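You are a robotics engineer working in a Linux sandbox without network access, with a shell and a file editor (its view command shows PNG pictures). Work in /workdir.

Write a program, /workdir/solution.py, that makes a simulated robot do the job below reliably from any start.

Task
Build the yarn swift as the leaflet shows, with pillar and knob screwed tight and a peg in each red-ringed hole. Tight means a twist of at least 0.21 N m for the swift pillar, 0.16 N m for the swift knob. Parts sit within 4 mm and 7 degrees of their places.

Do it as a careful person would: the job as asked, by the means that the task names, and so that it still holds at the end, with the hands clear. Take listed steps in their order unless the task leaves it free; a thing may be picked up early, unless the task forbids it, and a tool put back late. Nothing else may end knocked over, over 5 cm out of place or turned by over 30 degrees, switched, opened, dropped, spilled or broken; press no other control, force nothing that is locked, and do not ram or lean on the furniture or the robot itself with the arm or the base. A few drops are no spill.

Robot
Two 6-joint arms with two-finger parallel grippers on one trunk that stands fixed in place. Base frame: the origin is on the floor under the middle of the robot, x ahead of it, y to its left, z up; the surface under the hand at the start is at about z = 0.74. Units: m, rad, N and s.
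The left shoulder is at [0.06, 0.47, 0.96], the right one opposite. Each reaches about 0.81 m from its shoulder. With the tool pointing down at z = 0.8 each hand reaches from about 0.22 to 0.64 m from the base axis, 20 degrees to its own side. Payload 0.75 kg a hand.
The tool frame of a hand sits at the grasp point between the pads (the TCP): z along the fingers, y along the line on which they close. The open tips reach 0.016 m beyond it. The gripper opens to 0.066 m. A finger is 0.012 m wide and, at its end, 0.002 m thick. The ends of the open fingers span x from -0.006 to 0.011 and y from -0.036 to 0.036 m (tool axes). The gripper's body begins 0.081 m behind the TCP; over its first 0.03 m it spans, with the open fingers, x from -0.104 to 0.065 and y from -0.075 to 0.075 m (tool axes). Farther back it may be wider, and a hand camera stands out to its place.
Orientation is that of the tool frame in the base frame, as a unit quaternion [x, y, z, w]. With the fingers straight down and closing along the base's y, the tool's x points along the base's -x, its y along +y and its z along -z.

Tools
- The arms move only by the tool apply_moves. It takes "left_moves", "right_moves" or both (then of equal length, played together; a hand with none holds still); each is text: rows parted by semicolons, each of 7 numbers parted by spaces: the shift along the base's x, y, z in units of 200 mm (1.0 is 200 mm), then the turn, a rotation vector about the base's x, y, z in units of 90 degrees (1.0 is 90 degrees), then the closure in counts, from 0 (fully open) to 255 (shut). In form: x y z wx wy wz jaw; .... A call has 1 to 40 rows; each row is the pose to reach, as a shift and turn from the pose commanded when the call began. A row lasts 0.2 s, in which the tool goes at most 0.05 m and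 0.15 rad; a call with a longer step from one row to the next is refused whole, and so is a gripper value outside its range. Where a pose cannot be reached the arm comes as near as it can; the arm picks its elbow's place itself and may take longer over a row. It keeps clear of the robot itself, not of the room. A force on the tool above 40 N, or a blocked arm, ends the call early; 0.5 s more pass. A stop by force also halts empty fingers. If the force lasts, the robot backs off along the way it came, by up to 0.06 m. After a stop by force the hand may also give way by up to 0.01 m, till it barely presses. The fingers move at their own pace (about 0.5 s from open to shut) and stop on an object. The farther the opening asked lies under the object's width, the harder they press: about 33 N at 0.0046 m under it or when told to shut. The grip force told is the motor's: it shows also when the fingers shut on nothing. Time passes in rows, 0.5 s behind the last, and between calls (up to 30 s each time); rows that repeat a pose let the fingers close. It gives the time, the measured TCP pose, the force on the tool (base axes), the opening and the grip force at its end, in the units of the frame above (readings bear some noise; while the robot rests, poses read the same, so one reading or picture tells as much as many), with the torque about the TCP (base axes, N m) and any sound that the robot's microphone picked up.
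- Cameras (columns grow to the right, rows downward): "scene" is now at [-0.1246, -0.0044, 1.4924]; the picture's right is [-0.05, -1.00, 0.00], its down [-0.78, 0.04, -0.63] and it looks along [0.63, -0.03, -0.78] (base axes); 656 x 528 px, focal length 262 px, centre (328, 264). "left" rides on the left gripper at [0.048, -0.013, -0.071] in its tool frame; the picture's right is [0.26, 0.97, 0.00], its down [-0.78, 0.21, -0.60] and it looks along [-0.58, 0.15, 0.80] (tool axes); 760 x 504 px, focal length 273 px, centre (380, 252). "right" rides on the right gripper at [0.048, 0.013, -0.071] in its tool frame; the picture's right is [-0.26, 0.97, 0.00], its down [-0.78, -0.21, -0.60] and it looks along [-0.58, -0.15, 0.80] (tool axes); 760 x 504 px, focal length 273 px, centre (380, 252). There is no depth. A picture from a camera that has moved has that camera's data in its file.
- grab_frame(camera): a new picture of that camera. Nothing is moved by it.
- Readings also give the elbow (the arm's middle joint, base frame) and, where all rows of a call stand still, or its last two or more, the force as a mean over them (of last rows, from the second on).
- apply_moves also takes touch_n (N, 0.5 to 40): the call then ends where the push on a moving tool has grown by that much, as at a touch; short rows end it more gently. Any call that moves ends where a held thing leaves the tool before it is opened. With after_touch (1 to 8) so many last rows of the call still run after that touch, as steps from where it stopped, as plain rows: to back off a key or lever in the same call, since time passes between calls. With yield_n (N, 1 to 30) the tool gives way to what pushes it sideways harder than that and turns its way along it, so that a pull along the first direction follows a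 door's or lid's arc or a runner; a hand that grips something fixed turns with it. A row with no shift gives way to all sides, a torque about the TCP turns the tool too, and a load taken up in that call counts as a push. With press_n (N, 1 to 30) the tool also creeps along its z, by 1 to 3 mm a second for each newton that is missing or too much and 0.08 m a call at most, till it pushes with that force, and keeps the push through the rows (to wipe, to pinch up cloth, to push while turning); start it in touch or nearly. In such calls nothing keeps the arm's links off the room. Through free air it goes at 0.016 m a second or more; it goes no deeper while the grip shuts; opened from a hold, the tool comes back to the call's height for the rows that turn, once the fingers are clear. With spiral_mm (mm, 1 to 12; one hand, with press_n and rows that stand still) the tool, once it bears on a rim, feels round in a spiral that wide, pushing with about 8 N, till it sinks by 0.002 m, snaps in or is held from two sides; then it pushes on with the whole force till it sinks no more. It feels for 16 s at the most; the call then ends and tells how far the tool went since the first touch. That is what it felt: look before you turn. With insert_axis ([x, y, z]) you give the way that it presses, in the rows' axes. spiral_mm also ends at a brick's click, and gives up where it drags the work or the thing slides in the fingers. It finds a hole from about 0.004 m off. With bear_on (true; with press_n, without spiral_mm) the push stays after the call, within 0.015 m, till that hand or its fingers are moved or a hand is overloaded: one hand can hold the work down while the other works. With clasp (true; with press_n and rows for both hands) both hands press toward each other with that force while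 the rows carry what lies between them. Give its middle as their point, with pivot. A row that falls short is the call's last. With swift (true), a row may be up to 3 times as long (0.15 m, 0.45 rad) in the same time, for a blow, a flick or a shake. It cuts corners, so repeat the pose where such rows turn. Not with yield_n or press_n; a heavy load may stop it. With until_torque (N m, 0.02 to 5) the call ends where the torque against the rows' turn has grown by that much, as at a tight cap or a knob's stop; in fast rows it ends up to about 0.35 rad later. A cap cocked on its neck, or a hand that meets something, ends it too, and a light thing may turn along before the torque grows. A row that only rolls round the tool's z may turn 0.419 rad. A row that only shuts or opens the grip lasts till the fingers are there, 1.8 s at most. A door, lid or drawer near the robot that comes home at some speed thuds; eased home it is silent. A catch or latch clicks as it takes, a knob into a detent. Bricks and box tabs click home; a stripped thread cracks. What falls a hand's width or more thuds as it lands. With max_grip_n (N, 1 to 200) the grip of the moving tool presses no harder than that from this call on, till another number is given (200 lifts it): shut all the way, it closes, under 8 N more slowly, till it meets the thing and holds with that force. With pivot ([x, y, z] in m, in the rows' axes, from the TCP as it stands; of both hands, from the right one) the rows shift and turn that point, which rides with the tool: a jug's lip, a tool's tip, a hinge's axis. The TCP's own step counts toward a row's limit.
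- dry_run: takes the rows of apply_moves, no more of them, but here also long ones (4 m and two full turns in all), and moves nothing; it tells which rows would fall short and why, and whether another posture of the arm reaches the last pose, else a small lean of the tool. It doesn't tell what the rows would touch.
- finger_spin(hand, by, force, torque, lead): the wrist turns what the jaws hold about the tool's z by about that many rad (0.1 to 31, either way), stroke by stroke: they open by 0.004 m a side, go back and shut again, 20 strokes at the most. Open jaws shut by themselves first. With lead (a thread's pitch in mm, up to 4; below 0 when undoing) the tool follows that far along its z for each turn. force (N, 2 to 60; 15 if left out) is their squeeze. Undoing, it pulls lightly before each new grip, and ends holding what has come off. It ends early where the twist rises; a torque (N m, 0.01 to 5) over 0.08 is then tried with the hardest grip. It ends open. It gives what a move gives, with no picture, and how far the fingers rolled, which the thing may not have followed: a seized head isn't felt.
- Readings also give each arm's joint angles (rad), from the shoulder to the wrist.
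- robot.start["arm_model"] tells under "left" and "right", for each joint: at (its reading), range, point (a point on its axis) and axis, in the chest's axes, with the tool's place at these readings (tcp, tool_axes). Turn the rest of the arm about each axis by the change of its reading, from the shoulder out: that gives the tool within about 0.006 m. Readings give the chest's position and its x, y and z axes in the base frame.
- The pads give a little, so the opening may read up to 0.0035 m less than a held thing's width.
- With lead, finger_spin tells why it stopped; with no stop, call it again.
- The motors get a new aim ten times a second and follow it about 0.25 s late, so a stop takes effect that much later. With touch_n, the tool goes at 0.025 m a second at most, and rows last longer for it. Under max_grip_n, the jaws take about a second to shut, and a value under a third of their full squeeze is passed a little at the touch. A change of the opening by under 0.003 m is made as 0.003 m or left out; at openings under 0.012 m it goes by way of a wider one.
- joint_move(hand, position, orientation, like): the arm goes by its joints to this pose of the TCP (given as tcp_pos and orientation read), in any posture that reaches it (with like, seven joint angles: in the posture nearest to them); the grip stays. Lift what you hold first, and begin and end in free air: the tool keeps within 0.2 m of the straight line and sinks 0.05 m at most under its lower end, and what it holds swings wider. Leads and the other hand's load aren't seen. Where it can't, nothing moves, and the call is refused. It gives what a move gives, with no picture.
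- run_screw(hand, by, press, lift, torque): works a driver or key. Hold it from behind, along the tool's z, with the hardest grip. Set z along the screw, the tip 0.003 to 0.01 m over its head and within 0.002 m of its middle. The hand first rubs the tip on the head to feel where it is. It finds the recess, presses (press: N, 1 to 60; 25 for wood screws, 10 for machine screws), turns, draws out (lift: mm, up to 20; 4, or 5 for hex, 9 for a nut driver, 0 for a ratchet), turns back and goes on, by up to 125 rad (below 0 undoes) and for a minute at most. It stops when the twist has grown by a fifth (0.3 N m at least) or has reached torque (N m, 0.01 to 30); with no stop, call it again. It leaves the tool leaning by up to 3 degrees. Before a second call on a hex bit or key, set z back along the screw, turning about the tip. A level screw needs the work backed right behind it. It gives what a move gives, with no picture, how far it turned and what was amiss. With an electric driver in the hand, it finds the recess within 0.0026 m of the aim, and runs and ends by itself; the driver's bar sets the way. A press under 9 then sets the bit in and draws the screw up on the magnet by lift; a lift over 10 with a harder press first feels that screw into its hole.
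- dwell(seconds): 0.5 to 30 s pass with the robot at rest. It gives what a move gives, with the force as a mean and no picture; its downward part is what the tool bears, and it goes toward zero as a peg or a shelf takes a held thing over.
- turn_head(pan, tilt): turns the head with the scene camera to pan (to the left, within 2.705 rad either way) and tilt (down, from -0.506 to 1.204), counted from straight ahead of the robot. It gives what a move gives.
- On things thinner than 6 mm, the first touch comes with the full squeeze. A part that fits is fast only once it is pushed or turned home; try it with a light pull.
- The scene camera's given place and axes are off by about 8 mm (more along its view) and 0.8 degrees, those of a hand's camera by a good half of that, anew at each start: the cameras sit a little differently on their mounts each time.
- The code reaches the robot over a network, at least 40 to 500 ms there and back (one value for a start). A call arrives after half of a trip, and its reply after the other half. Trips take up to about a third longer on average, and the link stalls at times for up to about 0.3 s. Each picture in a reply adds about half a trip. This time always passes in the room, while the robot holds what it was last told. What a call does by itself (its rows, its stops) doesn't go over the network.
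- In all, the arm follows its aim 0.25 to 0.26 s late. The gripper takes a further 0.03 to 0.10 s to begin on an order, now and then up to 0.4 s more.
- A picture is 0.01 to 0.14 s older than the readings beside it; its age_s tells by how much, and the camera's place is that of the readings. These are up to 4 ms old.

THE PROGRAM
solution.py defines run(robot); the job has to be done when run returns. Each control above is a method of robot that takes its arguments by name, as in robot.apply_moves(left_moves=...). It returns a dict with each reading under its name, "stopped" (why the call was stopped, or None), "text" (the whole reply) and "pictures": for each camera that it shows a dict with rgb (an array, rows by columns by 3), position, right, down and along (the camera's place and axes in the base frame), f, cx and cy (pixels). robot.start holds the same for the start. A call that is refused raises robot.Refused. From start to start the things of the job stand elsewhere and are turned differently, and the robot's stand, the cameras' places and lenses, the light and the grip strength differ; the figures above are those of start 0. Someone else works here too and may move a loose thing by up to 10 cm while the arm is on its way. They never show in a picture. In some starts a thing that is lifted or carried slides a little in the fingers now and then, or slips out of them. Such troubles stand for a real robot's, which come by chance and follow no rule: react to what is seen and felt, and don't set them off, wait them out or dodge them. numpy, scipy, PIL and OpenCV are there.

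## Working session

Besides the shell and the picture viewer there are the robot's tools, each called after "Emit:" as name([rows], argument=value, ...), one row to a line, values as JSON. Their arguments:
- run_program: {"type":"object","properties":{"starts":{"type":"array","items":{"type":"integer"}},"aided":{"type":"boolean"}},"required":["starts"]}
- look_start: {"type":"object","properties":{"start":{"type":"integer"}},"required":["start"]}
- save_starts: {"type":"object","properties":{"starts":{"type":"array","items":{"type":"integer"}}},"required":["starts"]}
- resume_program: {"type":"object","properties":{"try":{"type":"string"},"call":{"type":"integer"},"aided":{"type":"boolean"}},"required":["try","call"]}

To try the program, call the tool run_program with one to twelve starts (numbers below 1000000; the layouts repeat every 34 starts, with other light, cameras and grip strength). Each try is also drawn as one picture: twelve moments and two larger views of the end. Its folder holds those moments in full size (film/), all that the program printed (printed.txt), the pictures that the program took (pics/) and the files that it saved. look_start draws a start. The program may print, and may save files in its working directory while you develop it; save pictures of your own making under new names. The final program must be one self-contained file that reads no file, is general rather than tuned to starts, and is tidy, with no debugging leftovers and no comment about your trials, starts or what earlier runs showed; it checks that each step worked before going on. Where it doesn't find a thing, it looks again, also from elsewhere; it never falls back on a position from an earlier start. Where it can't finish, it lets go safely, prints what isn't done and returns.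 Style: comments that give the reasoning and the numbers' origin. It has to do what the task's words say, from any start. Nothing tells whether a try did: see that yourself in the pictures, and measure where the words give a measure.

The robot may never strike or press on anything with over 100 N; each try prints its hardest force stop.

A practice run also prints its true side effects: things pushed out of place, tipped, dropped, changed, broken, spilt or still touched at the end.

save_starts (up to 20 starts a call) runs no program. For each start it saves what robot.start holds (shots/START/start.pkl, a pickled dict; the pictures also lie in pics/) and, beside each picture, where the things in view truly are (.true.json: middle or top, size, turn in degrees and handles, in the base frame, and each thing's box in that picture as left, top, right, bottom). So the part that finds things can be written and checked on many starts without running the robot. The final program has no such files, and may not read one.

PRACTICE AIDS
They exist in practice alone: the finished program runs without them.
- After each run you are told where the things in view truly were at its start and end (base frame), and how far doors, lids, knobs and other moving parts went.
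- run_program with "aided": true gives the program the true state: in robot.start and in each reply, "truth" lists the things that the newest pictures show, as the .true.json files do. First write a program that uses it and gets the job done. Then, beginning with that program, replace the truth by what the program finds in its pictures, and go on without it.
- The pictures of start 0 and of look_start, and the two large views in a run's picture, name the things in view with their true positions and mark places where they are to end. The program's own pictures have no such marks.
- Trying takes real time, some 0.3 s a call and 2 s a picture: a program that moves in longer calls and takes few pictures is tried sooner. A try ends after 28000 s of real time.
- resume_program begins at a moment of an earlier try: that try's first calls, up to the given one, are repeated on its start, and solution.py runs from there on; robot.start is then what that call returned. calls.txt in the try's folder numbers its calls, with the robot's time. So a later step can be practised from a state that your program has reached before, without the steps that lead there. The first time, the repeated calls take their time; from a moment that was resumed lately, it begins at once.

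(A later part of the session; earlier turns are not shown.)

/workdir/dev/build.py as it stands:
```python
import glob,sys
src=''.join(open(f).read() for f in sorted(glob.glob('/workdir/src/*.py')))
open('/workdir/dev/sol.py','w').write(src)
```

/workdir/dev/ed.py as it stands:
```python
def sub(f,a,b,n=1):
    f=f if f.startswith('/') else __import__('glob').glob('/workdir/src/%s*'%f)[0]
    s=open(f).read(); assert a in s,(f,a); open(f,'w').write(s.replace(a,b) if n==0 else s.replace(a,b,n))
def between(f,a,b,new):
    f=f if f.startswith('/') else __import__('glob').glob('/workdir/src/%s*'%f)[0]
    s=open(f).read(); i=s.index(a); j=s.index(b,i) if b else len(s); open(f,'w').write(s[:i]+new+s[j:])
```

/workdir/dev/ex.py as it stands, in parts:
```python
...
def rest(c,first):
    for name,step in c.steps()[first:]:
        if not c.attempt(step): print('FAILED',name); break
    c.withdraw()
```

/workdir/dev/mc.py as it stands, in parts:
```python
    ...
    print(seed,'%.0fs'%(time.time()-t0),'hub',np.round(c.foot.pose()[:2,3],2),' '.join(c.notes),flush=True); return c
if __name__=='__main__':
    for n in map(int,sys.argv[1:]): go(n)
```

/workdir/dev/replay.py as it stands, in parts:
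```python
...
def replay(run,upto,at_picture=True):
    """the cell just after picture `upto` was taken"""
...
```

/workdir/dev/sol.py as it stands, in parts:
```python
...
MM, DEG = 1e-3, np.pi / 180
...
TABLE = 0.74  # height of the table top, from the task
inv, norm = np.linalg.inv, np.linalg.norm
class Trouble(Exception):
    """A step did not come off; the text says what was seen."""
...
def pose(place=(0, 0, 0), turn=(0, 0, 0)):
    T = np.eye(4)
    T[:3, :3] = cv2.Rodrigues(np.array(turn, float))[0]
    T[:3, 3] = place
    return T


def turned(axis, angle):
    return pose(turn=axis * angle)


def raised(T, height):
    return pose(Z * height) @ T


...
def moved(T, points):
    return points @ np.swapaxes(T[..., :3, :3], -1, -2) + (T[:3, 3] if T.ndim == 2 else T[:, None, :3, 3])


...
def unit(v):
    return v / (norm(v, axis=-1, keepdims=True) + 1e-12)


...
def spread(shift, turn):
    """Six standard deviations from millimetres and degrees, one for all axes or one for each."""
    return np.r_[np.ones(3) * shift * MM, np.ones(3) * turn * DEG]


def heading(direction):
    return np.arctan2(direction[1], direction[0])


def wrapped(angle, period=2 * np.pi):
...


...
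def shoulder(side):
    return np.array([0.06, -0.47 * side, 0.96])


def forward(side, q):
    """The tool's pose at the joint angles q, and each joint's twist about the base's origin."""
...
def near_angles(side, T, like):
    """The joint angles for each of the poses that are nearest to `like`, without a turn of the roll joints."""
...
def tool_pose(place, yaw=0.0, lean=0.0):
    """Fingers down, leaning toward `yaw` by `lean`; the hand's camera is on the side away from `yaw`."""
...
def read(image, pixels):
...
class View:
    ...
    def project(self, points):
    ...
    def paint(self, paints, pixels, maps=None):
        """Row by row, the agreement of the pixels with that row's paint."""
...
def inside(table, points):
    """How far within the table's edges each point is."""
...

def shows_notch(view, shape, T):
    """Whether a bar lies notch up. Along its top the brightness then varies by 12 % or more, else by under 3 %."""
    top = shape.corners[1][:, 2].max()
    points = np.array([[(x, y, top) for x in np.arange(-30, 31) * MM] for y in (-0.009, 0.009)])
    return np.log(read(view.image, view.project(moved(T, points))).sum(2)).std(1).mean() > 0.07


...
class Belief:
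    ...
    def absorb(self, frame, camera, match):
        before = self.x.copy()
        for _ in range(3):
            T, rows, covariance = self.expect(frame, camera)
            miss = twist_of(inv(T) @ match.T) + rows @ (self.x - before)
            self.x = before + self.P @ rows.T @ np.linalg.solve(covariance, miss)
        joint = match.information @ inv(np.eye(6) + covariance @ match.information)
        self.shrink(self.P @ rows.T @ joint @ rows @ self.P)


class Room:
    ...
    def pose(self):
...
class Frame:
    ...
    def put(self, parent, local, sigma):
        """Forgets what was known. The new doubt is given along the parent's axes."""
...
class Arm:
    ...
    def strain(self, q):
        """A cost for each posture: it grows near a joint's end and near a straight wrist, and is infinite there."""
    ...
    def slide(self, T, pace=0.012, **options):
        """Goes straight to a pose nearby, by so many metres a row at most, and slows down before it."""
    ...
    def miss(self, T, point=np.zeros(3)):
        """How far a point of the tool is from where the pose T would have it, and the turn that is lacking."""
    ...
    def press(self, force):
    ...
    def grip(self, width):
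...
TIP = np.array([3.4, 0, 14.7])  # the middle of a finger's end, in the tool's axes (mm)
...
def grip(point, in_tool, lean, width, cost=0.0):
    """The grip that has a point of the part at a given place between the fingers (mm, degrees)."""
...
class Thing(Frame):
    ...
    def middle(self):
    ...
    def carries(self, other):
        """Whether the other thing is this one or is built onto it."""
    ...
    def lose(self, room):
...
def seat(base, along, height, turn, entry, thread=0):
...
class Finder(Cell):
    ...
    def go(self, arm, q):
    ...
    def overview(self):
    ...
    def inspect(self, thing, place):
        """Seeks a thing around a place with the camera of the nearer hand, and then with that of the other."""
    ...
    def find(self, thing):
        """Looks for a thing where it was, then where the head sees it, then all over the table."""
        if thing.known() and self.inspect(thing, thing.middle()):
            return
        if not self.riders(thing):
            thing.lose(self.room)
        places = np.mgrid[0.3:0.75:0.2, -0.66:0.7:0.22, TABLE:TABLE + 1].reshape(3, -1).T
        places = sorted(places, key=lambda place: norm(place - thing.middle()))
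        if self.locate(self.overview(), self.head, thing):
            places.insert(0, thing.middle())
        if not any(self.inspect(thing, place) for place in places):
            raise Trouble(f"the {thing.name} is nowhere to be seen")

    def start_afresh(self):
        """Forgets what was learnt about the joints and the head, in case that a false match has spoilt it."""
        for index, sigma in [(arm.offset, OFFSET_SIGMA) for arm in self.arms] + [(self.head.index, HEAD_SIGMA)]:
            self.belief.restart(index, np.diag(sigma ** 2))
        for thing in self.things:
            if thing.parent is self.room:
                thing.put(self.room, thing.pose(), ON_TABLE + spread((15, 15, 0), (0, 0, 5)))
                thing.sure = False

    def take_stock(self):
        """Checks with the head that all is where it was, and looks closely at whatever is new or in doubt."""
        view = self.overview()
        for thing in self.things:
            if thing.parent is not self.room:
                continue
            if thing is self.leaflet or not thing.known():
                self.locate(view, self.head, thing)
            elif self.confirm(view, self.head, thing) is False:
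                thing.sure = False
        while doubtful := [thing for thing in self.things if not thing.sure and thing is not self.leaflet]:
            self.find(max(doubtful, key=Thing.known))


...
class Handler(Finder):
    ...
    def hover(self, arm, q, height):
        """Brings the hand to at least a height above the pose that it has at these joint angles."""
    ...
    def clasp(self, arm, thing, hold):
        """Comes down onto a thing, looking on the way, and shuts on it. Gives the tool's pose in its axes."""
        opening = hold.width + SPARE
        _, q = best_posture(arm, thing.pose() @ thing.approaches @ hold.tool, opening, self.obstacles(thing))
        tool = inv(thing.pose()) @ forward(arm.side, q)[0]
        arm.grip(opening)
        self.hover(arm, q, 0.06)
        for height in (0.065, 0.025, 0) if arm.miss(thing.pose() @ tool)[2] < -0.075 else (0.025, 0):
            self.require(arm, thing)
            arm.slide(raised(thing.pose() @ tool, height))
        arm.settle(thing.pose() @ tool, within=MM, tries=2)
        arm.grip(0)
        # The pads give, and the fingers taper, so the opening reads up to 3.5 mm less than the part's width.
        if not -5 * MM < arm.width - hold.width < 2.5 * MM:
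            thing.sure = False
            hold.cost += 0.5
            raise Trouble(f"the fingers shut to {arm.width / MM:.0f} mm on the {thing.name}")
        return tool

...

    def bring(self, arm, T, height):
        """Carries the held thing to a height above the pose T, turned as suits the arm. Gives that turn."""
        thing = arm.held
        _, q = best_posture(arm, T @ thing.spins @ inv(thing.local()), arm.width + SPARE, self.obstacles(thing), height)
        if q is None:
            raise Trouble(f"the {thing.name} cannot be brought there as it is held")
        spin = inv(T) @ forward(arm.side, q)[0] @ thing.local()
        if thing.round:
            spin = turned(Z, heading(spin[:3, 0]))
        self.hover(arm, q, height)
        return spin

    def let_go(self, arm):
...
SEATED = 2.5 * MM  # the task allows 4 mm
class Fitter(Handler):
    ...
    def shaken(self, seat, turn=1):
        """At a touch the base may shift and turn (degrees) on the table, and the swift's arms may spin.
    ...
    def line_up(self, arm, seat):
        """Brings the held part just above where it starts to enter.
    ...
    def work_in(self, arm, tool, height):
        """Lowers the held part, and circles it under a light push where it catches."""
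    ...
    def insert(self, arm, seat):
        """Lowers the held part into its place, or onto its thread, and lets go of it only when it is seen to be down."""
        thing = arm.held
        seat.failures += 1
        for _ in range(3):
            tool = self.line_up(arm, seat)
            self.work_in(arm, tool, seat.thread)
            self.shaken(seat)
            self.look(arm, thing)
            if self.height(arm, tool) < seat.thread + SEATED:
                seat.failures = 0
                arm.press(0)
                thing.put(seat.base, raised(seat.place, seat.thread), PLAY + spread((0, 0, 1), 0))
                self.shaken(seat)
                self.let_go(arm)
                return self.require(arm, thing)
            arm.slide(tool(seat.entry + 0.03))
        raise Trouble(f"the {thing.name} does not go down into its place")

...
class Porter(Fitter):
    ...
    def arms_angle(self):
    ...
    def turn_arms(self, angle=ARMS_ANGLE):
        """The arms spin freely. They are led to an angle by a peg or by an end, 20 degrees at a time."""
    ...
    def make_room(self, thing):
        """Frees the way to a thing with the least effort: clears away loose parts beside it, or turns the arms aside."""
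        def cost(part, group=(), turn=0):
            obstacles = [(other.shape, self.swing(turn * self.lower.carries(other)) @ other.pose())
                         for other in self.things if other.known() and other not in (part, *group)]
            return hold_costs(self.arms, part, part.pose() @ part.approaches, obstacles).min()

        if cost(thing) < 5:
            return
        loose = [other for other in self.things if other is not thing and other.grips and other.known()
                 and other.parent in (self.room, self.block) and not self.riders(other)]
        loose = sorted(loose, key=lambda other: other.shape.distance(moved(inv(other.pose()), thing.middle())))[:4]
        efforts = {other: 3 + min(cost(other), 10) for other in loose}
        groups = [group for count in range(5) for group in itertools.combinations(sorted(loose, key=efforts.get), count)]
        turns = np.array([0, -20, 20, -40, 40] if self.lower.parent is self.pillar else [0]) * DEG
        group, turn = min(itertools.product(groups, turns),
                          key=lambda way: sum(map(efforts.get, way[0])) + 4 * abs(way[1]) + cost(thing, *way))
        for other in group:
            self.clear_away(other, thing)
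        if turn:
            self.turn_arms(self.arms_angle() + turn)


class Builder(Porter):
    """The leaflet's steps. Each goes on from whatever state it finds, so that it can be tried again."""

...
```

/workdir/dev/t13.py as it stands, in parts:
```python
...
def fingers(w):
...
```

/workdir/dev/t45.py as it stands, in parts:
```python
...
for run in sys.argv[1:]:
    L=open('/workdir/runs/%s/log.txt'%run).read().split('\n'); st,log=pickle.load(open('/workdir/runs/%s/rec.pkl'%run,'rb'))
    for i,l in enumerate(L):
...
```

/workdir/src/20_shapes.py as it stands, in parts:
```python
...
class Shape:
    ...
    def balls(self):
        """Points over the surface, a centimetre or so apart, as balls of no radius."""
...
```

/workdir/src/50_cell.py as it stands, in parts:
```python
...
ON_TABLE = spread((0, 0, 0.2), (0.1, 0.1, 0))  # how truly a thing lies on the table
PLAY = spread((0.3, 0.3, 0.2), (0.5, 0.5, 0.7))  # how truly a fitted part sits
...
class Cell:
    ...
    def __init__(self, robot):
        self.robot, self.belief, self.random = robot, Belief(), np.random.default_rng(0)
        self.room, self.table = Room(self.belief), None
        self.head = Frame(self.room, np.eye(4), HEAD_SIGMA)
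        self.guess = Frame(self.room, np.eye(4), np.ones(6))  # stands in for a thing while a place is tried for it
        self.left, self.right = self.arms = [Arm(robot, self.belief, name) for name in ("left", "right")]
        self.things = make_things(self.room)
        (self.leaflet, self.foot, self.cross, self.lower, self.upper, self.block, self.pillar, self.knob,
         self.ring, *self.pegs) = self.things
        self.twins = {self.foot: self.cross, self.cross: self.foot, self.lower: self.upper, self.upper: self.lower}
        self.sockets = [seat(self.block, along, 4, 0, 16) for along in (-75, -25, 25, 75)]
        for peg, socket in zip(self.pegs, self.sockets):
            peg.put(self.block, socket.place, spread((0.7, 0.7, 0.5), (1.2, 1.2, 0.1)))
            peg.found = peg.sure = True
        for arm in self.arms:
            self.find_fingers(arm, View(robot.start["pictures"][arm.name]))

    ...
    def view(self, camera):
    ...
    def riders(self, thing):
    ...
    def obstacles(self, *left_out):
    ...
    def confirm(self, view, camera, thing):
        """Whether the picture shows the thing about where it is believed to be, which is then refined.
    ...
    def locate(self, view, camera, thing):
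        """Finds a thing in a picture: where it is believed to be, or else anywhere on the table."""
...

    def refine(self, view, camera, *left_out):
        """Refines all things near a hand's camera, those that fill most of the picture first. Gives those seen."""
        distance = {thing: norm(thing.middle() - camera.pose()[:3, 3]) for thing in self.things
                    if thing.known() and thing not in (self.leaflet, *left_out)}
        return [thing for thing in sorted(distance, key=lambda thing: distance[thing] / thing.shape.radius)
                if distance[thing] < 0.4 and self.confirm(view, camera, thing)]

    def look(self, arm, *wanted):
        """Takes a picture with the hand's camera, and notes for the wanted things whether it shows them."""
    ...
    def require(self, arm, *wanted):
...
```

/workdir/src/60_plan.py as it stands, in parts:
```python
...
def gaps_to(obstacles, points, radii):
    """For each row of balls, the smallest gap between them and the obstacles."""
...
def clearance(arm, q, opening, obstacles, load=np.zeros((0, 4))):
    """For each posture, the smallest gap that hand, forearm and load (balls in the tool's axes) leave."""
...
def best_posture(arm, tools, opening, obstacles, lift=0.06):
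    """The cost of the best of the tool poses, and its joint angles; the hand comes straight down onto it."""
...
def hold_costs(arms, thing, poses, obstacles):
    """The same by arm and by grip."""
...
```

View /workdir/dev/t.png

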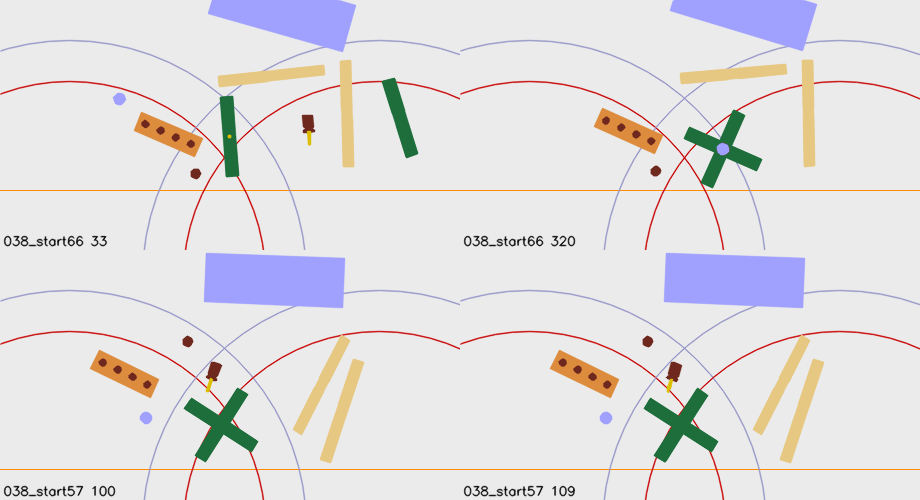

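```bash
cd /workdir; python3 - <<'E'
import sys; sys.path.insert(0,'dev')
from ed import *
# ---- approach
sub('70','''        arm.grip(opening)
        self.hover(arm, q, 0.06)
        for height in (0.065, 0.025, 0) if arm.miss(thing.pose() @ tool)[2] < -0.075 else (0.025, 0):
            self.require(arm, thing)
''','''        hold.cost += 0.7  # if this does not come off, another grip is to be tried
        arm.grip(opening)
        self.hover(arm, q, 0.06)
        if arm.miss(thing.pose() @ tool)[2] < -0.068:
            self.look(arm)  # from here the thing may still be above the picture's edge
            arm.slide(raised(thing.pose() @ tool, 0.055))
        for height in (0.025, 0):
            self.require(arm, thing)
''')
sub('70','''            thing.sure = False
            hold.cost += 0.5
            raise Trouble(f"the fingers shut to {arm.width / MM:.0f} mm on the {thing.name}")
''','''            thing.sure = False
            raise Trouble(f"the fingers shut to {arm.width / MM:.0f} mm on the {thing.name}")
        hold.cost -= 0.7
''')
sub('70','''    def bring(self''','''    def push(self, thing):
        """Slides a thing that no grip can take along the table, with the ends of the shut fingers."""
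        arm, q, way, goal = plan_push(self.arms, thing, self.obstacles(thing), self.table)
        tool = inv(thing.pose()) @ forward(arm.side, q)[0]
        arm.grip(0)
        self.hover(arm, q, 0.06)
        for height in (0.03, 0):
            self.look(arm)
            arm.slide(raised(thing.pose() @ tool, height))
        thing.put(self.room, goal, ON_TABLE + spread((15, 15, 0), (0, 0, 8)))
        thing.sure = False
        arm.slide(pose(way) @ arm.pose(), 0.005, learn=False)
        arm.slide(pose(-0.01 * unit(way)) @ arm.pose())
        arm.slide(raised(arm.pose(), 0.06))
        self.find(thing)

    def bring(self''')
s=open('src/60_plan.py').read().rstrip('\n')
s+='''


def pushed(thing, point, way):
    """The poses that a thing goes through as a point of it is pushed along the table. It turns as an even rod would."""
    poses, centre, inertia = [thing.pose()], thing.middle(), thing.shape.radius ** 2 / 3
    for share in np.arange(6) / 6:
        lever = np.cross(Z, point + share * way - centre)
        shift = np.linalg.solve(np.eye(3) + np.outer(lever, lever) / inertia, way / 6)
        poses.append(pose(centre + shift, Z * (lever @ shift) / inertia) @ pose(-centre) @ poses[-1])
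        centre = centre + shift
    return np.array(poses)


def plan_push(arms, thing, obstacles, table):
    """The push that best brings a thing into the open and within reach: arm, first joint angles, way, and where it ends up."""
    centre = np.r_[thing.middle()[:2], TABLE]
    outline = (moved(thing.pose(), np.vstack(thing.shape.corners)) - centre) * [1, 1, 0]
    along, across = np.linalg.svd(outline, full_matrices=False)[2][:2]
    sides = [(sign * along, 0) for sign in (-1, 1)] + [(sign * across, k) for sign in (-1, 1) for k in (-0.85, -0.4, 0, 0.4, 0.85)]
    pushes = []
    for (direction, offset), length in itertools.product(sides, (0.03, 0.06, 0.09)):
        point = centre + offset * thing.shape.radius * along + (outline @ direction).min() * direction
        poses = pushed(thing, point, length * direction)
        points = moved(poses, thing.balls[:, :3])
        gaps = gaps_to(obstacles, points, thing.balls[:, 3])
        rolls = thing.round and direction @ across != 0  # it is then given 15 cm more to roll out
        if gaps.min() > min(gaps[0], 4 * MM) - 2 * MM and inside(table, points[-1] + 0.15 * rolls * direction).min() > 0.01:
            reach = min(norm((points[-1].mean(0) - shoulder(arm.side))[:2]) for arm in arms)
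            cost = min(hold_costs(arms, thing, poses[-1] @ thing.approaches, obstacles).min(), 8)
            pushes.append((cost + 20 * max(reach - 0.52, 0) - 50 * gaps[-1] + 5 * length + rolls, point, direction, length, poses[-1]))
    for _, point, direction, length, goal in sorted(pushes, key=lambda push: push[0]):
        options = []
        # Fingers that lean over the thing have to come down farther from it.
        for arm, yaw, lean, gap in itertools.product(arms, np.arange(12) * 30 * DEG, np.array([0, 25, 45]) * DEG, (0.015, 0.03)):
            tool = tool_pose(point - gap * direction + (4 + 5 * np.sin(lean)) * MM * Z, yaw, lean) @ pose(-TIP * MM)
            cost, q = best_posture(arm, tool[None], 0.0, obstacles + [(thing.shape, thing.pose())])
            if np.isfinite(cost):
                way = (length + gap - 0.01) * direction
                path = near_angles(arm.side, np.array([pose(share * way) @ tool for share in np.linspace(0, 1, 8)]), q)
                if clearance(arm, path, 0.0, obstacles).min() > 2 * MM:
                    options.append((cost + arm.strain(path).max() + lean, arm, q, way))
        cost, *best = min(options, key=lambda option: option[0], default=[np.inf])
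        if np.isfinite(cost):
            return *best, goal
    raise Trouble(f"no hand can get at the {thing.name}")


'''
s=s.replace("rolls = thing.round and direction @ across != 0","rolls = thing.round and abs(direction @ across) > 0.5")
open('src/60_plan.py','w').write(s)
sub('80','''        if turn:
            self.turn_arms(self.arms_angle() + turn)
''','''        if turn:
            self.turn_arms(self.arms_angle() + turn)
        for _ in range(3):
            if thing.parent is self.room and not np.isfinite(cost(thing)):
                self.push(thing)
''')
# ---- insert
between('75','''        for _ in range(3):
            tool = self.line_up(arm, seat)''','''        raise Trouble(f"the {thing.name} does not go down''','''        # A round part that is half way in drops by itself when let go. Pulled out askew, it would take its base along.
        enough = seat.entry / 2 if thing.round and not seat.thread else seat.thread + SEATED
        for _ in range(3):
            tool = self.line_up(arm, seat)
            for _ in range(2):
                self.work_in(arm, tool, seat.thread)
                self.shaken(seat)
                self.look(arm, thing)
                if not seat.thread + SEATED < self.height(arm, tool) < seat.entry - 4 * MM:
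                    break
            if (height := self.height(arm, tool)) < enough:
                seat.failures = 0
                arm.press(0)
                thing.put(seat.base, raised(seat.place, seat.thread), PLAY + spread((0, 0, max(1, (height - seat.thread) / MM)), 0))
                self.shaken(seat)
                self.let_go(arm)
                return self.require(arm, thing)
            arm.slide(tool(seat.entry + 0.03))
''')
# ---- the swift as a whole
sub('30','''def shows_notch(''','''def best_cover(view, camera, parts, pivot, reach):
    """The shift along the table, and turn about a point, after which the parts (shapes, poses) cover most of their paints.

    Of turns that look alike, the least is taken."""
    random = np.random.default_rng(0)
    samples = [(moved(T, points), paints) for shape, T in parts for points, paints in [shape.samples(random, int(900 * shape.radius))]]
    points, paints = (np.concatenate(column) for column in zip(*samples))
    trials, scale = np.zeros((1, 3)), np.array([reach, reach, 1])
    for width in (1, 0.4, 0.2, 0.1, 0.05, 0.02):
        trials = np.vstack([trials, random.choice(trials, 3000) + random.normal(size=(3000, 3)) * width * scale])
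        moves = np.array([pose(pivot + (x, y, 0), Z * yaw) @ pose(-pivot) for x, y, yaw in trials])
        cover = view.paint(paints, view.project(moved(inv(camera) @ moves, points)).swapaxes(0, 1)).mean(0)
        best = np.argsort(0.02 * abs(trials[:, 2]) - cover)[:30]
        trials = trials[best]
    return moves[best[0]]


def shows_notch(''')
sub('50','''    def refine(self''','''    def locate_swift(self, view):
        """Finds the swift in the head's picture after it has been shifted, or its arms have been spun: the top tells its hub."""
        def move(parts, reach):
            return best_cover(view, self.head.pose(), [(part.shape, part.pose()) for part in parts], self.foot.pose()[:3, 3], reach)

        for part in self.riders(self.foot):
            part.put(part.parent, part.rest, PLAY + spread((0, 0, 1), (0, 0, 4 * (part is self.lower))))
        spinning = [part for part in self.riders(self.foot) if self.lower.carries(part)]
        fixed = [part for part in self.things if self.foot.carries(part) and part not in spinning]
        sigma, top = ON_TABLE + spread((6, 6, 0), (0, 0, 4)), move(spinning or fixed, 0.04)
        lower = top @ self.lower.pose()
        self.foot.put(self.room, top @ self.foot.pose(), sigma)
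        if spinning:
            self.foot.put(self.room, turned_back(top) @ self.foot.pose(), sigma)

    def refine(self''')
E
sed -n 1,90p src/20_shapes.py
```

```text
# ---------------------------------------------------------------- shapes
# Sizes are in millimetres, measured in close pictures of the parts and of the fingers.

GREEN, PALE, BROWN, BRASS, WHITE, ORANGE, BLACK = range(7)
SMOOTH, CREASE, MARK = range(3)


def circle(radius, centre, count=32):
    angles = np.arange(count) * 2 * np.pi / count
    radius *= 1 + (np.pi / count) ** 2 / 3  # so that the polygon's mean radius is the one asked for
    return np.c_[radius * np.cos(angles), radius * np.sin(angles), 0 * angles] + centre


def rectangle(x0, x1, y0, y1, z):
    return np.array([(x0, y0, z), (x1, y0, z), (x1, y1, z), (x0, y1, z)], float)


class Shape:
    """Edges to be matched with pictures, and convex solids that hide things and may be bumped into."""

    def __init__(self, paint, margin=0.0):
        self.paint, self.margin = paint, margin
        self.edges = np.zeros((0, 14))  # both ends, both faces' normals, kind, paint
        self.corners, self.planes, self.paints = [], [], []

    def add_edges(self, a, b, left, right, kind=None, paint=None):
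        a, b, left, right = (v.reshape(-1, 3) for v in np.broadcast_arrays(a, b, left, right))
        kinds = np.where(np.sum(left * right, 1) < 0.5, CREASE, SMOOTH) if kind is None else np.full(len(a), kind)
        rows = np.c_[a * MM, b * MM, left, right, kinds, np.full(len(a), self.paint if paint is None else paint)]
        convex = np.sum(np.cross(left, right) * (b - a), 1) > 1e-9
        self.edges = np.vstack([self.edges, rows[convex | (kinds == MARK)]])
        return self

    def loft(self, rings, paint=None):
        """A closed surface through rings of points, each counter-clockwise about the way to the next."""
        rings = np.array(rings, float)
        ahead = np.roll(rings, -1, 1)
        sides = unit(np.cross(ahead[1:] - rings[:-1], rings[1:] - ahead[:-1]))
        cap = np.broadcast_to(unit(np.cross(rings[0], ahead[0]).sum(0)), sides[:1].shape)
        faces = np.concatenate([-cap, sides, cap])
        self.add_edges(rings[:-1], rings[1:], np.roll(sides, 1, 1), sides, paint=paint)
        return self.add_edges(rings, ahead, faces[1:], faces[:-1], paint=paint)

    def solid(self, *rings, paint=None):
        self.paints.append(self.paint if paint is None else paint)
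        self.corners.append(np.vstack(rings) * MM)
        self.planes.append(np.unique(ConvexHull(self.corners[-1]).equations.round(7), axis=0))
        points = np.vstack(self.corners)
        self.centre = (points.min(0) + points.max(0)) / 2
        self.radius = norm(points - self.centre, axis=1).max()
        return self

    def box(self, x0, x1, y0, y1, z0, z1):
        return self.solid(rectangle(x0, x1, y0, y1, z0), rectangle(x0, x1, y0, y1, z1))

    def lathe(self, profile, paint=None):
        """A turned part from its (radius, height) outline."""
        for piece in zip(profile, profile[1:]):
            if piece[1][1] > piece[0][1]:
                self.solid(*(circle(r * 0.985, Z * z, 12) for r, z in piece), paint=paint)
        return self.loft([circle(r, Z * z) for r, z in profile], paint)

    def joined(self, other, T):
        """A new shape of this one and the other, which has the pose T in its axes."""
        both = Shape(self.paint)
        placed = np.c_[moved(T, other.edges[:, :3]), moved(T, other.edges[:, 3:6]), other.edges[:, 6:9] @ T[:3, :3].T,
                       other.edges[:, 9:12] @ T[:3, :3].T, other.edges[:, 12:]]
        both.edges = np.vstack([self.edges, placed])
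        both.planes = self.planes + [planes @ inv(T) for planes in other.planes]
        return both

    def mark(self, radius, centre, normal=Z):
        ring = circle(radius, centre, 20)[::int(normal[2])]
        return self.add_edges(ring, np.roll(ring, -1, 0), normal, normal, MARK)

    def hides(self, points, eye, margin):
        """Which points the solids, grown by the margin, hide from the eye; all in the shape's own axes."""
        hidden = np.zeros(len(points), bool)
        for planes in self.planes:
            height = points @ planes[:, :3].T + planes[:, 3] - margin
            rate = (eye - points) @ planes[:, :3].T + 1e-15
            crossing = -height / rate
            hidden |= np.where(rate > 0, crossing, 1).min(1) > np.where(rate < 0, crossing, 0).max(1)
        return hidden

    def balls(self):
        """Points over the surface, a centimetre or so apart, as balls of no radius."""
        points = np.vstack([np.linspace(edge[:3], edge[3:6], 2 + int(norm(edge[3:6] - edge[:3]) / 0.012))
                            for edge in self.edges[self.edges[:, 12] != MARK]])
        points = points[np.unique(np.round(points / 0.009), axis=0, return_index=True)[1]]
```

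```bash
cd /workdir; python3 - <<'E'
import sys; sys.path.insert(0,'dev')
from ed import *
between('50','    def locate_swift(self','    def refine(self','''    def locate_swift(self, view):
        """Finds the swift in the head's picture after it has been shifted or its arms have been spun. Its top tells its hub."""
        def move(parts, reach):
            return best_cover(view, self.head.pose(), [(part.shape, part.pose()) for part in parts], self.foot.pose()[:3, 3], reach)

        for part in self.riders(self.foot):
            part.put(part.parent, part.rest, PLAY + spread((0, 0, 1), 0))
        spinning = [part for part in self.riders(self.foot) if self.lower.carries(part)]
        fixed = [part for part in self.things if self.foot.carries(part) and part not in spinning]
        top, sigma = move(spinning or fixed, 0.04), ON_TABLE + spread((5, 5, 0), (0, 0, 4))
        foot, lower = self.foot.pose(), top @ self.lower.pose()
        self.foot.put(self.room, pose((top @ foot - foot)[:3, 3]) @ foot, sigma)
        self.foot.put(self.room, move(fixed, 0) @ self.foot.pose(), sigma)
        if spinning:
            self.lower.put(self.pillar, inv(self.pillar.pose()) @ lower, PLAY + spread((0, 0, 1), (0, 0, 5)))
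        self.foot.sure = False

''')
sub('50','''        self.twins = {''','''        self.stack = [self.foot, self.cross, self.pillar, self.ring, self.lower, self.upper, self.knob]  # from the bottom up
        self.twins = {''')
between('65','''        if not self.riders(thing):
            thing.lose(self.room)
        places''','''    def start_afresh''','''        if thing in [part for part in self.stack if self.foot.carries(part)][:-1]:
            raise Trouble(f"the {thing.name} is not seen where it is built in")
        base, place = thing.parent, thing.rest
        if not self.riders(thing):
            thing.lose(self.room)
        places = np.mgrid[0.3:0.75:0.2, -0.66:0.7:0.22, TABLE:TABLE + 1].reshape(3, -1).T
        places = sorted(places, key=lambda place: norm(place - thing.middle()))
        if self.locate(self.overview(), self.head, thing):
            places.insert(0, thing.middle())
        if not any(self.inspect(thing, place) for place in places):
            if base is not self.room:
                # It may be in its seat after all, which gets another look next time.
                thing.put(base, place, 3 * PLAY)
            raise Trouble(f"the {thing.name} is nowhere to be seen")

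''')
sub('65',"base, place = thing.parent, thing.rest","base, seated = thing.parent, thing.rest")
sub('65',"thing.put(base, place, 3 * PLAY)","thing.put(base, seated, 3 * PLAY)")
sub('65','''            if thing.parent is not self.room:
                continue
''','''            if thing.parent is not self.room and thing is not self.lower:
                continue
''')
sub('65','''        while doubtful :=''','''        if self.riders(self.foot) and not all(bar.sure for bar in self.twins if self.foot.carries(bar)):
            self.locate_swift(view)
        while doubtful :=''')
E
python3 dev/build.py; cd dev; cat > v3.py <<'E'
from replay import *
import glob,os
np.set_printoptions(linewidth=200,precision=3,suppress=True)
def heads(run): return [int(l.split()[1]) for l in open('/workdir/runs/%s/log.txt'%run) if l.startswith('   look') and l.split()[2]=='H']
def load(run,n):
    c=replay(run,n); c.stack=[c.foot,c.cross,c.pillar,c.ring,c.lower,c.upper,c.knob]; return c
def st(c): return np.r_[c.foot.pose()[:2,3]*1000,heading(c.foot.pose()[:3,0])/DEG,heading(c.lower.pose()[:3,0])/DEG].round(1)
if __name__=='__main__':
  c=load('038_start55',672); v,cam=c.last; print(st(c)); t0=time.time(); c.locate_swift(v); print(st(c),'truth 366 -52 -8/83 35/125',time.time()-t0, c.confirm(v,cam,c.foot),c.confirm(v,cam,c.lower),st(c))
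  rng=np.random.default_rng(0)
  for run in ('037_start62','037_start71','037_start93','037_start104','037_start53','038_start86'):
    for n in heads(run)[1:]:
        c=load(run,n); v,cam=c.last
        if not c.riders(c.foot): continue
        ok=c.confirm(v,cam,c.foot),c.confirm(v,cam,c.lower) if c.foot.carries(c.lower) else '-'
        s0=st(c); T=c.foot.pose(); c.foot.put(c.room,pose(np.r_[T[:2,3]+rng.normal(0,.025,2),0],Z*rng.uniform(-.6,.6))@pose(-np.r_[T[:2,3],0])@T,ON_TABLE+1e-4)
        if c.foot.carries(c.lower): c.lower.rest=c.lower.rest@turned(Z,rng.uniform(-.15,.15))
        s1=st(c); c.locate_swift(v); print(run[4:],n,len(c.riders(c.foot)),ok,(s1-s0).round(),'->',(st(c)-s0).round(1))
E
OMP_NUM_THREADS=1 python3 v3.py
```

```text
[ 379.8  -75.7  171.9 -144.7]
[ 367.9  -55.9  172.8 -145.9] truth 366 -52 -8/83 35/125 1.1723592281341553 True True [ 367.2  -55.9  171.7 -145.7]
start62 98 1 (True, '-') [  3.  -3. -32.   0.] -> [0.7 1.9 0.5 0. ]
start62 208 2 (True, '-') [   3.  -13. -332.    0.] -> [  -0.6   -1.2 -269.     0. ]
start62 243 3 (True, '-') [33. 24.  3.  0.] -> [ 0.6  0.3 -0.2  0. ]
start62 256 3 (True, '-') [-32. -16. -34.   0.] -> [ 0.7  0.3 -0.5  0. ]
start62 311 4 (True, True) [-58.  -6.  16.  10.] -> [  -4.4   -0.2 -271.     0.9]
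start62 344 5 (True, True) [-14.  -8. -14. -15.] -> [-4.2 -0.1  3.1  0.8]
start62 539 6 (False, True) [-3. 34. 12. 14.] -> [  -2.8    0.8 -271.    -0.2]
start62 561 6 (False, True) [  23.    2. -326.   42.] -> [  -3.1    2.1 -270.8    0.4]
start62 701 10 (False, True) [-12.   6.  13.  11.] -> [0.1 3.4 1.8 0. ]
start71 136 1 (True, '-') [-4. 14.  2.  0.] -> [ 5.1  0.1 -0.4  0. ]
start71 236 2 (True, '-') [  9. -16.  27.   0.] -> [ 3.5 -1.5 -0.4  0. ]
start71 346 3 (True, '-') [20. 37.  5.  0.] -> [ -2.7   0.1 -89.4   0. ]
start71 378 4 (True, True) [ 38.  34. -11. -13.] -> [ 26.9 -47.8 -24.   -2.9]
start71 411 5 (True, True) [-8. 36.  8.  1.] -> [1.  0.3 1.1 1.3]
start71 580 6 (True, True) [ 33.   9. -18. -11.] -> [  -4.2   -0.3   90.4 -270.5]
start71 598 6 (True, True) [ 16. -32. -24. -25.] -> [  -5.2   -0.4  -89.9 -270. ]
start71 622 6 (True, True) [ 17. -30. -31. -32.] -> [ -6.8   1.8 -87.  -89.5]
start71 770 10 (False, True) [-29.  44.   6.   2.] -> [ 1.  -1.3  0.6  0.8]
start93 104 1 (True, '-') [-6. 40. 30.  0.] -> [ 0.7 -1.9 91.   0. ]
start93 265 2 (True, '-') [ 16. -55.   9.   0.] -> [ 0.1 -0.7  1.7  0. ]
start93 299 3 (True, '-') [17. 25. 31.  0.] -> [-2.4 -1.3  2.3  0. ]
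start93 330 4 (True, True) [ 46. -33.  31.  30.] -> [ 16.  -11.6  -1.7   0. ]
start93 380 5 (True, True) [ 1. 50.  2.  7.] -> [ 0.1  0.5  1.5 -0.2]
start93 547 6 (True, True) [-10. -27.  14.  22.] -> [-0.7  0.3  1.6  0.1]
start93 552 6 (True, True) [14. 32. 29. 38.] -> [-0.6  0.4 87.4  0.1]
start93 582 7 (True, True) [-7. 39. 33. 41.] -> [-0.3  0.4 86.3  0.2]
start93 730 10 (True, True) [ 6. 26. 27. 32.] -> [0.4 1.  1.4 0.1]
start104 64 1 (True, '-') [-34. -35.  21.   0.] -> [ 1.5 -3.6  0.7  0. ]
start104 72 1 (True, '-') [25. -4.  3.  0.] -> [ 1.4 -3.5  0.8  0. ]
start104 236 2 (True, '-') [ 22. -32. -32.   0.] -> [ 1.2 -0.2  1.   0. ]
start104 271 3 (True, '-') [ 16. -56. -32.   0.] -> [ -5.8   0.6 -88.8   0. ]
start104 302 4 (True, True) [-14.   3.  18.  18.] -> [-2.2  2.2  0.9  0.3]
start104 328 5 (True, True) [ 17. -19.  24.  16.] -> [-1.5  1.4 88.9  0.2]
start104 518 6 (True, True) [21. 29. 32. 33.] -> [-1.6  3.  91.8  0.8]
start104 536 6 (True, True) [  2. -36.  27.  22.] -> [-0.1  0.2 87.5  1. ]
start104 663 10 (True, True) [-36.   6.   4.   9.] -> [-0.6 -0.6 -0.3  0.9]
start53 83 1 (True, '-') [-26.   7.  -6.   0.] -> [5.  0.6 0.5 0. ]
start53 198 2 (True, '-') [33. -0. 32.  0.] -> [-4.1 -0.6 -0.2  0. ]
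start53 213 2 (True, '-') [35. 29.  6.  0.] -> [-4.4 -0.1  0.   0. ]
start53 254 3 (True, '-') [31.  8. -6.  0.] -> [ 2.4 -3.3  0.7  0. ]
start53 316 4 (True, True) [ 9. 10. 22. 21.] -> [ 5.  -8.9  3.   1.1]
start53 350 5 (True, True) [-48.  -3.  -9. -16.] -> [ -5.9  -1.2   0.2 -90.2]
start53 523 6 (True, True) [-7.  2. 14. 22.] -> [-0.8 -3.2  2.   1.1]
start53 528 6 (True, True) [ -0. -37. -30. -32.] -> [ -5.6  -0.6  -0.4 -90.8]
start53 693 10 (True, True) [-30. -60.  33.  38.] -> [ 2.3 -0.8  3.  -0.1]
start86 210 1 (True, '-') [-13.  -6.  25.   0.] -> [ 1.1 -0.7  1.1  0. ]
start86 337 2 (True, '-') [ -1.   2. -11.   0.] -> [-0.2 -1.1  1.2  0. ]
start86 371 3 (True, '-') [ 41.  23. -22.   0.] -> [ 1.  -1.6  1.4  0. ]
start86 402 4 (True, False) [ 1. 23. 12. 19.] -> [ 15.3 -13.3   0.3   0.6]
start86 433 5 (True, False) [ -4. -37.  25.  20.] -> [-6.4 -4.8 87.6  1.8]
start86 441 5 (True, False) [-6. -5. 15.  9.] -> [-5.9 -5.1 87.9  1.7]
start86 454 5 (True, False) [ -5. -11.   4.   6.] -> [-5.8 -4.7 87.9  1.7]
start86 467 5 (True, True) [35.  9.  2. -6.] -> [-6.8 -3.9 87.4  1.5]
start86 488 5 (True, True) [-33.  27. -34. -29.] -> [-6.2 -4.6 87.7  1.6]
start86 501 5 (True, True) [ 41. -32. -12. -18.] -> [-6.2 -4.3 87.6  1.6]
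start86 514 5 (True, False) [ 15. -17.   5.   7.] -> [-5.5 -4.9 88.5  1.8]
start86 527 5 (True, True) [18. 20.  0.  4.] -> [-6.7 -4.1 87.3  1.6]
```

```bash
cd /workdir; python3 - <<'E'
import sys; sys.path.insert(0,'dev')
from ed import *
between('50','        top, sigma = move(','        self.foot.sure = False','''        foot, sigma = self.foot.pose(), ON_TABLE + spread((6, 6, 0), (0, 0, 4))
        hub = moved(move(spinning if self.upper in spinning else fixed, 0.04), foot[:3, 3])
        self.foot.put(self.room, pose(hub - foot[:3, 3]) @ foot, sigma)
        lower = move(spinning, 0) @ self.lower.pose() if spinning else None
        self.foot.put(self.room, move(fixed, 0) @ self.foot.pose(), sigma)
        if spinning:
            self.lower.put(self.pillar, inv(self.pillar.pose()) @ lower, PLAY + spread((0, 0, 1), (0, 0, 4)))
''')
sub('50',"Finds the swift in the head's picture after it has been shifted or its arms have been spun. Its top tells its hub.","Finds the swift in the head's picture after it has been shifted or its arms have been spun.")
sub('30','''    Of turns that look alike, the least is taken."""''','''    A cross looks the same after a quarter turn, so the turn is kept within 45 degrees."""''')
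sub('30','''width * scale])
''','''width * scale])
        trials[:, 2] = wrapped(trials[:, 2], np.pi / 2)
''')
sub('30',"best = np.argsort(0.02 * abs(trials[:, 2]) - cover)[:30]","best = np.argsort(-cover)[:30]")
sub('30',"np.array([reach, reach, 1])","np.array([reach, reach, 0.6])")
sub('65','''            if thing.parent is not self.room and thing is not self.lower:
''','''            if thing.parent is not self.room:
''')
sub('65','''        view = self.overview()
        for thing in self.things:''','''        view, missed = self.overview(), not all(bar.sure for bar in self.twins if self.foot.carries(bar))
        for thing in self.things:''')
sub('65','''        if self.riders(self.foot) and not all(bar.sure for bar in self.twins if self.foot.carries(bar)):
            self.locate_swift(view)
''','''        # The arms hide much of the feet, and then tell better whether the swift has stayed.
        stayed = self.foot.sure or self.foot.carries(self.lower) and self.confirm(view, self.head, self.lower)
        if self.riders(self.foot) and (missed or not stayed):
            self.locate_swift(view)
''')
E
python3 dev/build.py; cd dev; OMP_NUM_THREADS=1 python3 v3.py | awk '{print $1,$2,$3,$(NF-4),$(NF-3),$(NF-2),$(NF-1),$NF}' | paste - - | cut -c1-200
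```

```text
[ 379.8 -75.7 [ 379.8 -75.7 171.9 -144.7]	[ 367.9 -56. [ 367.2 -55.8 171.7 -145.7]
start62 98 1 [0.7 1.9 0.5 0. ]	start62 208 2 [-0.2 2. 0.3 0. ]
start62 243 3 0.6 0.3 -0.4 0. ]	start62 256 3 0.8 0.4 -0.2 0. ]
start62 311 4 [2.5 0.7 1.8 2. ]	start62 344 5 -> [-4.1 -0.2 3.3 0.8]
start62 539 6 -> [-3.1 1.1 -0.2 -0.4]	start62 561 6 -> [-3.6 2.7 0.1 91.5]
start62 701 10 [-0.2 3.6 1.9 0. ]	start71 136 1 5.1 0.1 -0.5 0. ]
start71 236 2 3.2 -1.6 -0.3 0. ]	start71 346 3 2.7 -1.5 -0.4 0. ]
start71 378 4 [ 4.5 -0.7 0.1 1.5]	start71 411 5 -> [1. 0.1 0.9 1.3]
start71 580 6 -> [0.7 1.4 2.2 0.9]	start71 598 6 -> [-0.1 2.3 2. 1.3]
start71 622 6 -> [-1.4 3. 2. 0.9]	start71 770 10 [ 0.7 -1.3 0.7 0.8]
start93 104 1 [4.1 1.1 0.5 0. ]	start93 265 2 0.4 -0.9 1.8 0. ]
start93 299 3 [-2.4 -1.5 2.2 0. ]	start93 330 4 3.3 -1.2 1. 0. ]
start93 380 5 -> [-0.1 0.3 1.4 -0.3]	start93 547 6 [-0.5 0.5 1.8 0. ]
start93 552 6 -> [-0.5 0.5 1.8 0.1]	start93 582 7 -> [-0.6 0.4 1.7 0.1]
start93 730 10 -> [0.1 0.9 1.4 0.2]	start104 64 1 1.5 -3.6 0.6 0. ]
start104 72 1 1.3 -3.4 0.6 0. ]	start104 236 2 1.3 -0.3 1.1 0. ]
start104 271 3 [-5.3 0.6 1.9 0. ]	start104 302 4 [ 1.6 -1.6 0.8 0.3]
start104 328 5 -> [-1.6 1.4 -0.1 0.2]	start104 518 6 -> [-1.6 2.8 0.3 0.8]
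start104 536 6 -> [0. 0.3 0. 0.9]	start104 663 10 -> [-0.3 -0.4 -0.3 0.7]
start53 83 1 [5. 0.5 0.5 0. ]	start53 198 2 [-4.2 -0.5 -0.3 0. ]
start53 213 2 [-4.6 -0.1 -0.1 0. ]	start53 254 3 2.6 -3.3 0.8 0. ]
start53 316 4 -> [-6.8 -0.4 0.5 0.4]	start53 350 5 [ 1.5 -1.7 2.3 0.1]
start53 523 6 [-0.8 -2.9 1.9 1. ]	start53 528 6 -> [-0.6 -2.5 1.8 1.1]
start53 693 10 [ 2.5 -1. 3. -0.1]	start86 210 1 1.3 -0.9 1.1 0. ]
start86 337 2 0.5 -1.2 1.4 0. ]	start86 371 3 1.4 -1.5 1.7 0. ]
start86 402 4 [ 3.9 -2.1 1.6 -0.1]	start86 433 5 -> [-6.2 -4.9 -2.9 1.8]
start86 441 5 -> [-6.1 -4.9 -3. 1.8]	start86 454 5 -> [-6.3 -4.6 -3.3 1.6]
start86 467 5 -> [-6.8 -3.9 -3. 1.5]	start86 488 5 -> [-6.2 -4.4 -3.1 1.6]
start86 501 5 -> [-6.5 -4.4 -3.2 1.6]	start86 514 5 -> [-5.5 -4.9 -3.3 1.8]
start86 527 5 -> [-6.7 -4.2 -3.1 1.4]	
```

```bash
cd /workdir; ls; wc -l src/*; ls runs | tail -20; df -h . | tail -1
```

```text
dev
pics
runs
shots
solution.py
src
src_bak1
src_bak2
src_bak3
start0
   141 src/10_geometry.py
   171 src/20_shapes.py
   411 src/30_vision.py
   203 src/40_arm.py
   114 src/45_parts.py
   172 src/50_cell.py
   195 src/60_plan.py
   109 src/65_find.py
    97 src/70_skills.py
   140 src/75_fit.py
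   282 src/80_build.py
  2035 total
037_start49
037_start51
037_start52
037_start53
037_start61
037_start62
037_start71
037_start93
038_start55
038_start57
038_start58
038_start60
038_start63
038_start64
038_start65
038_start66
038_start67
038_start82
038_start86
038_start96
/dev/vda        252G   17G   65G  21% /
```

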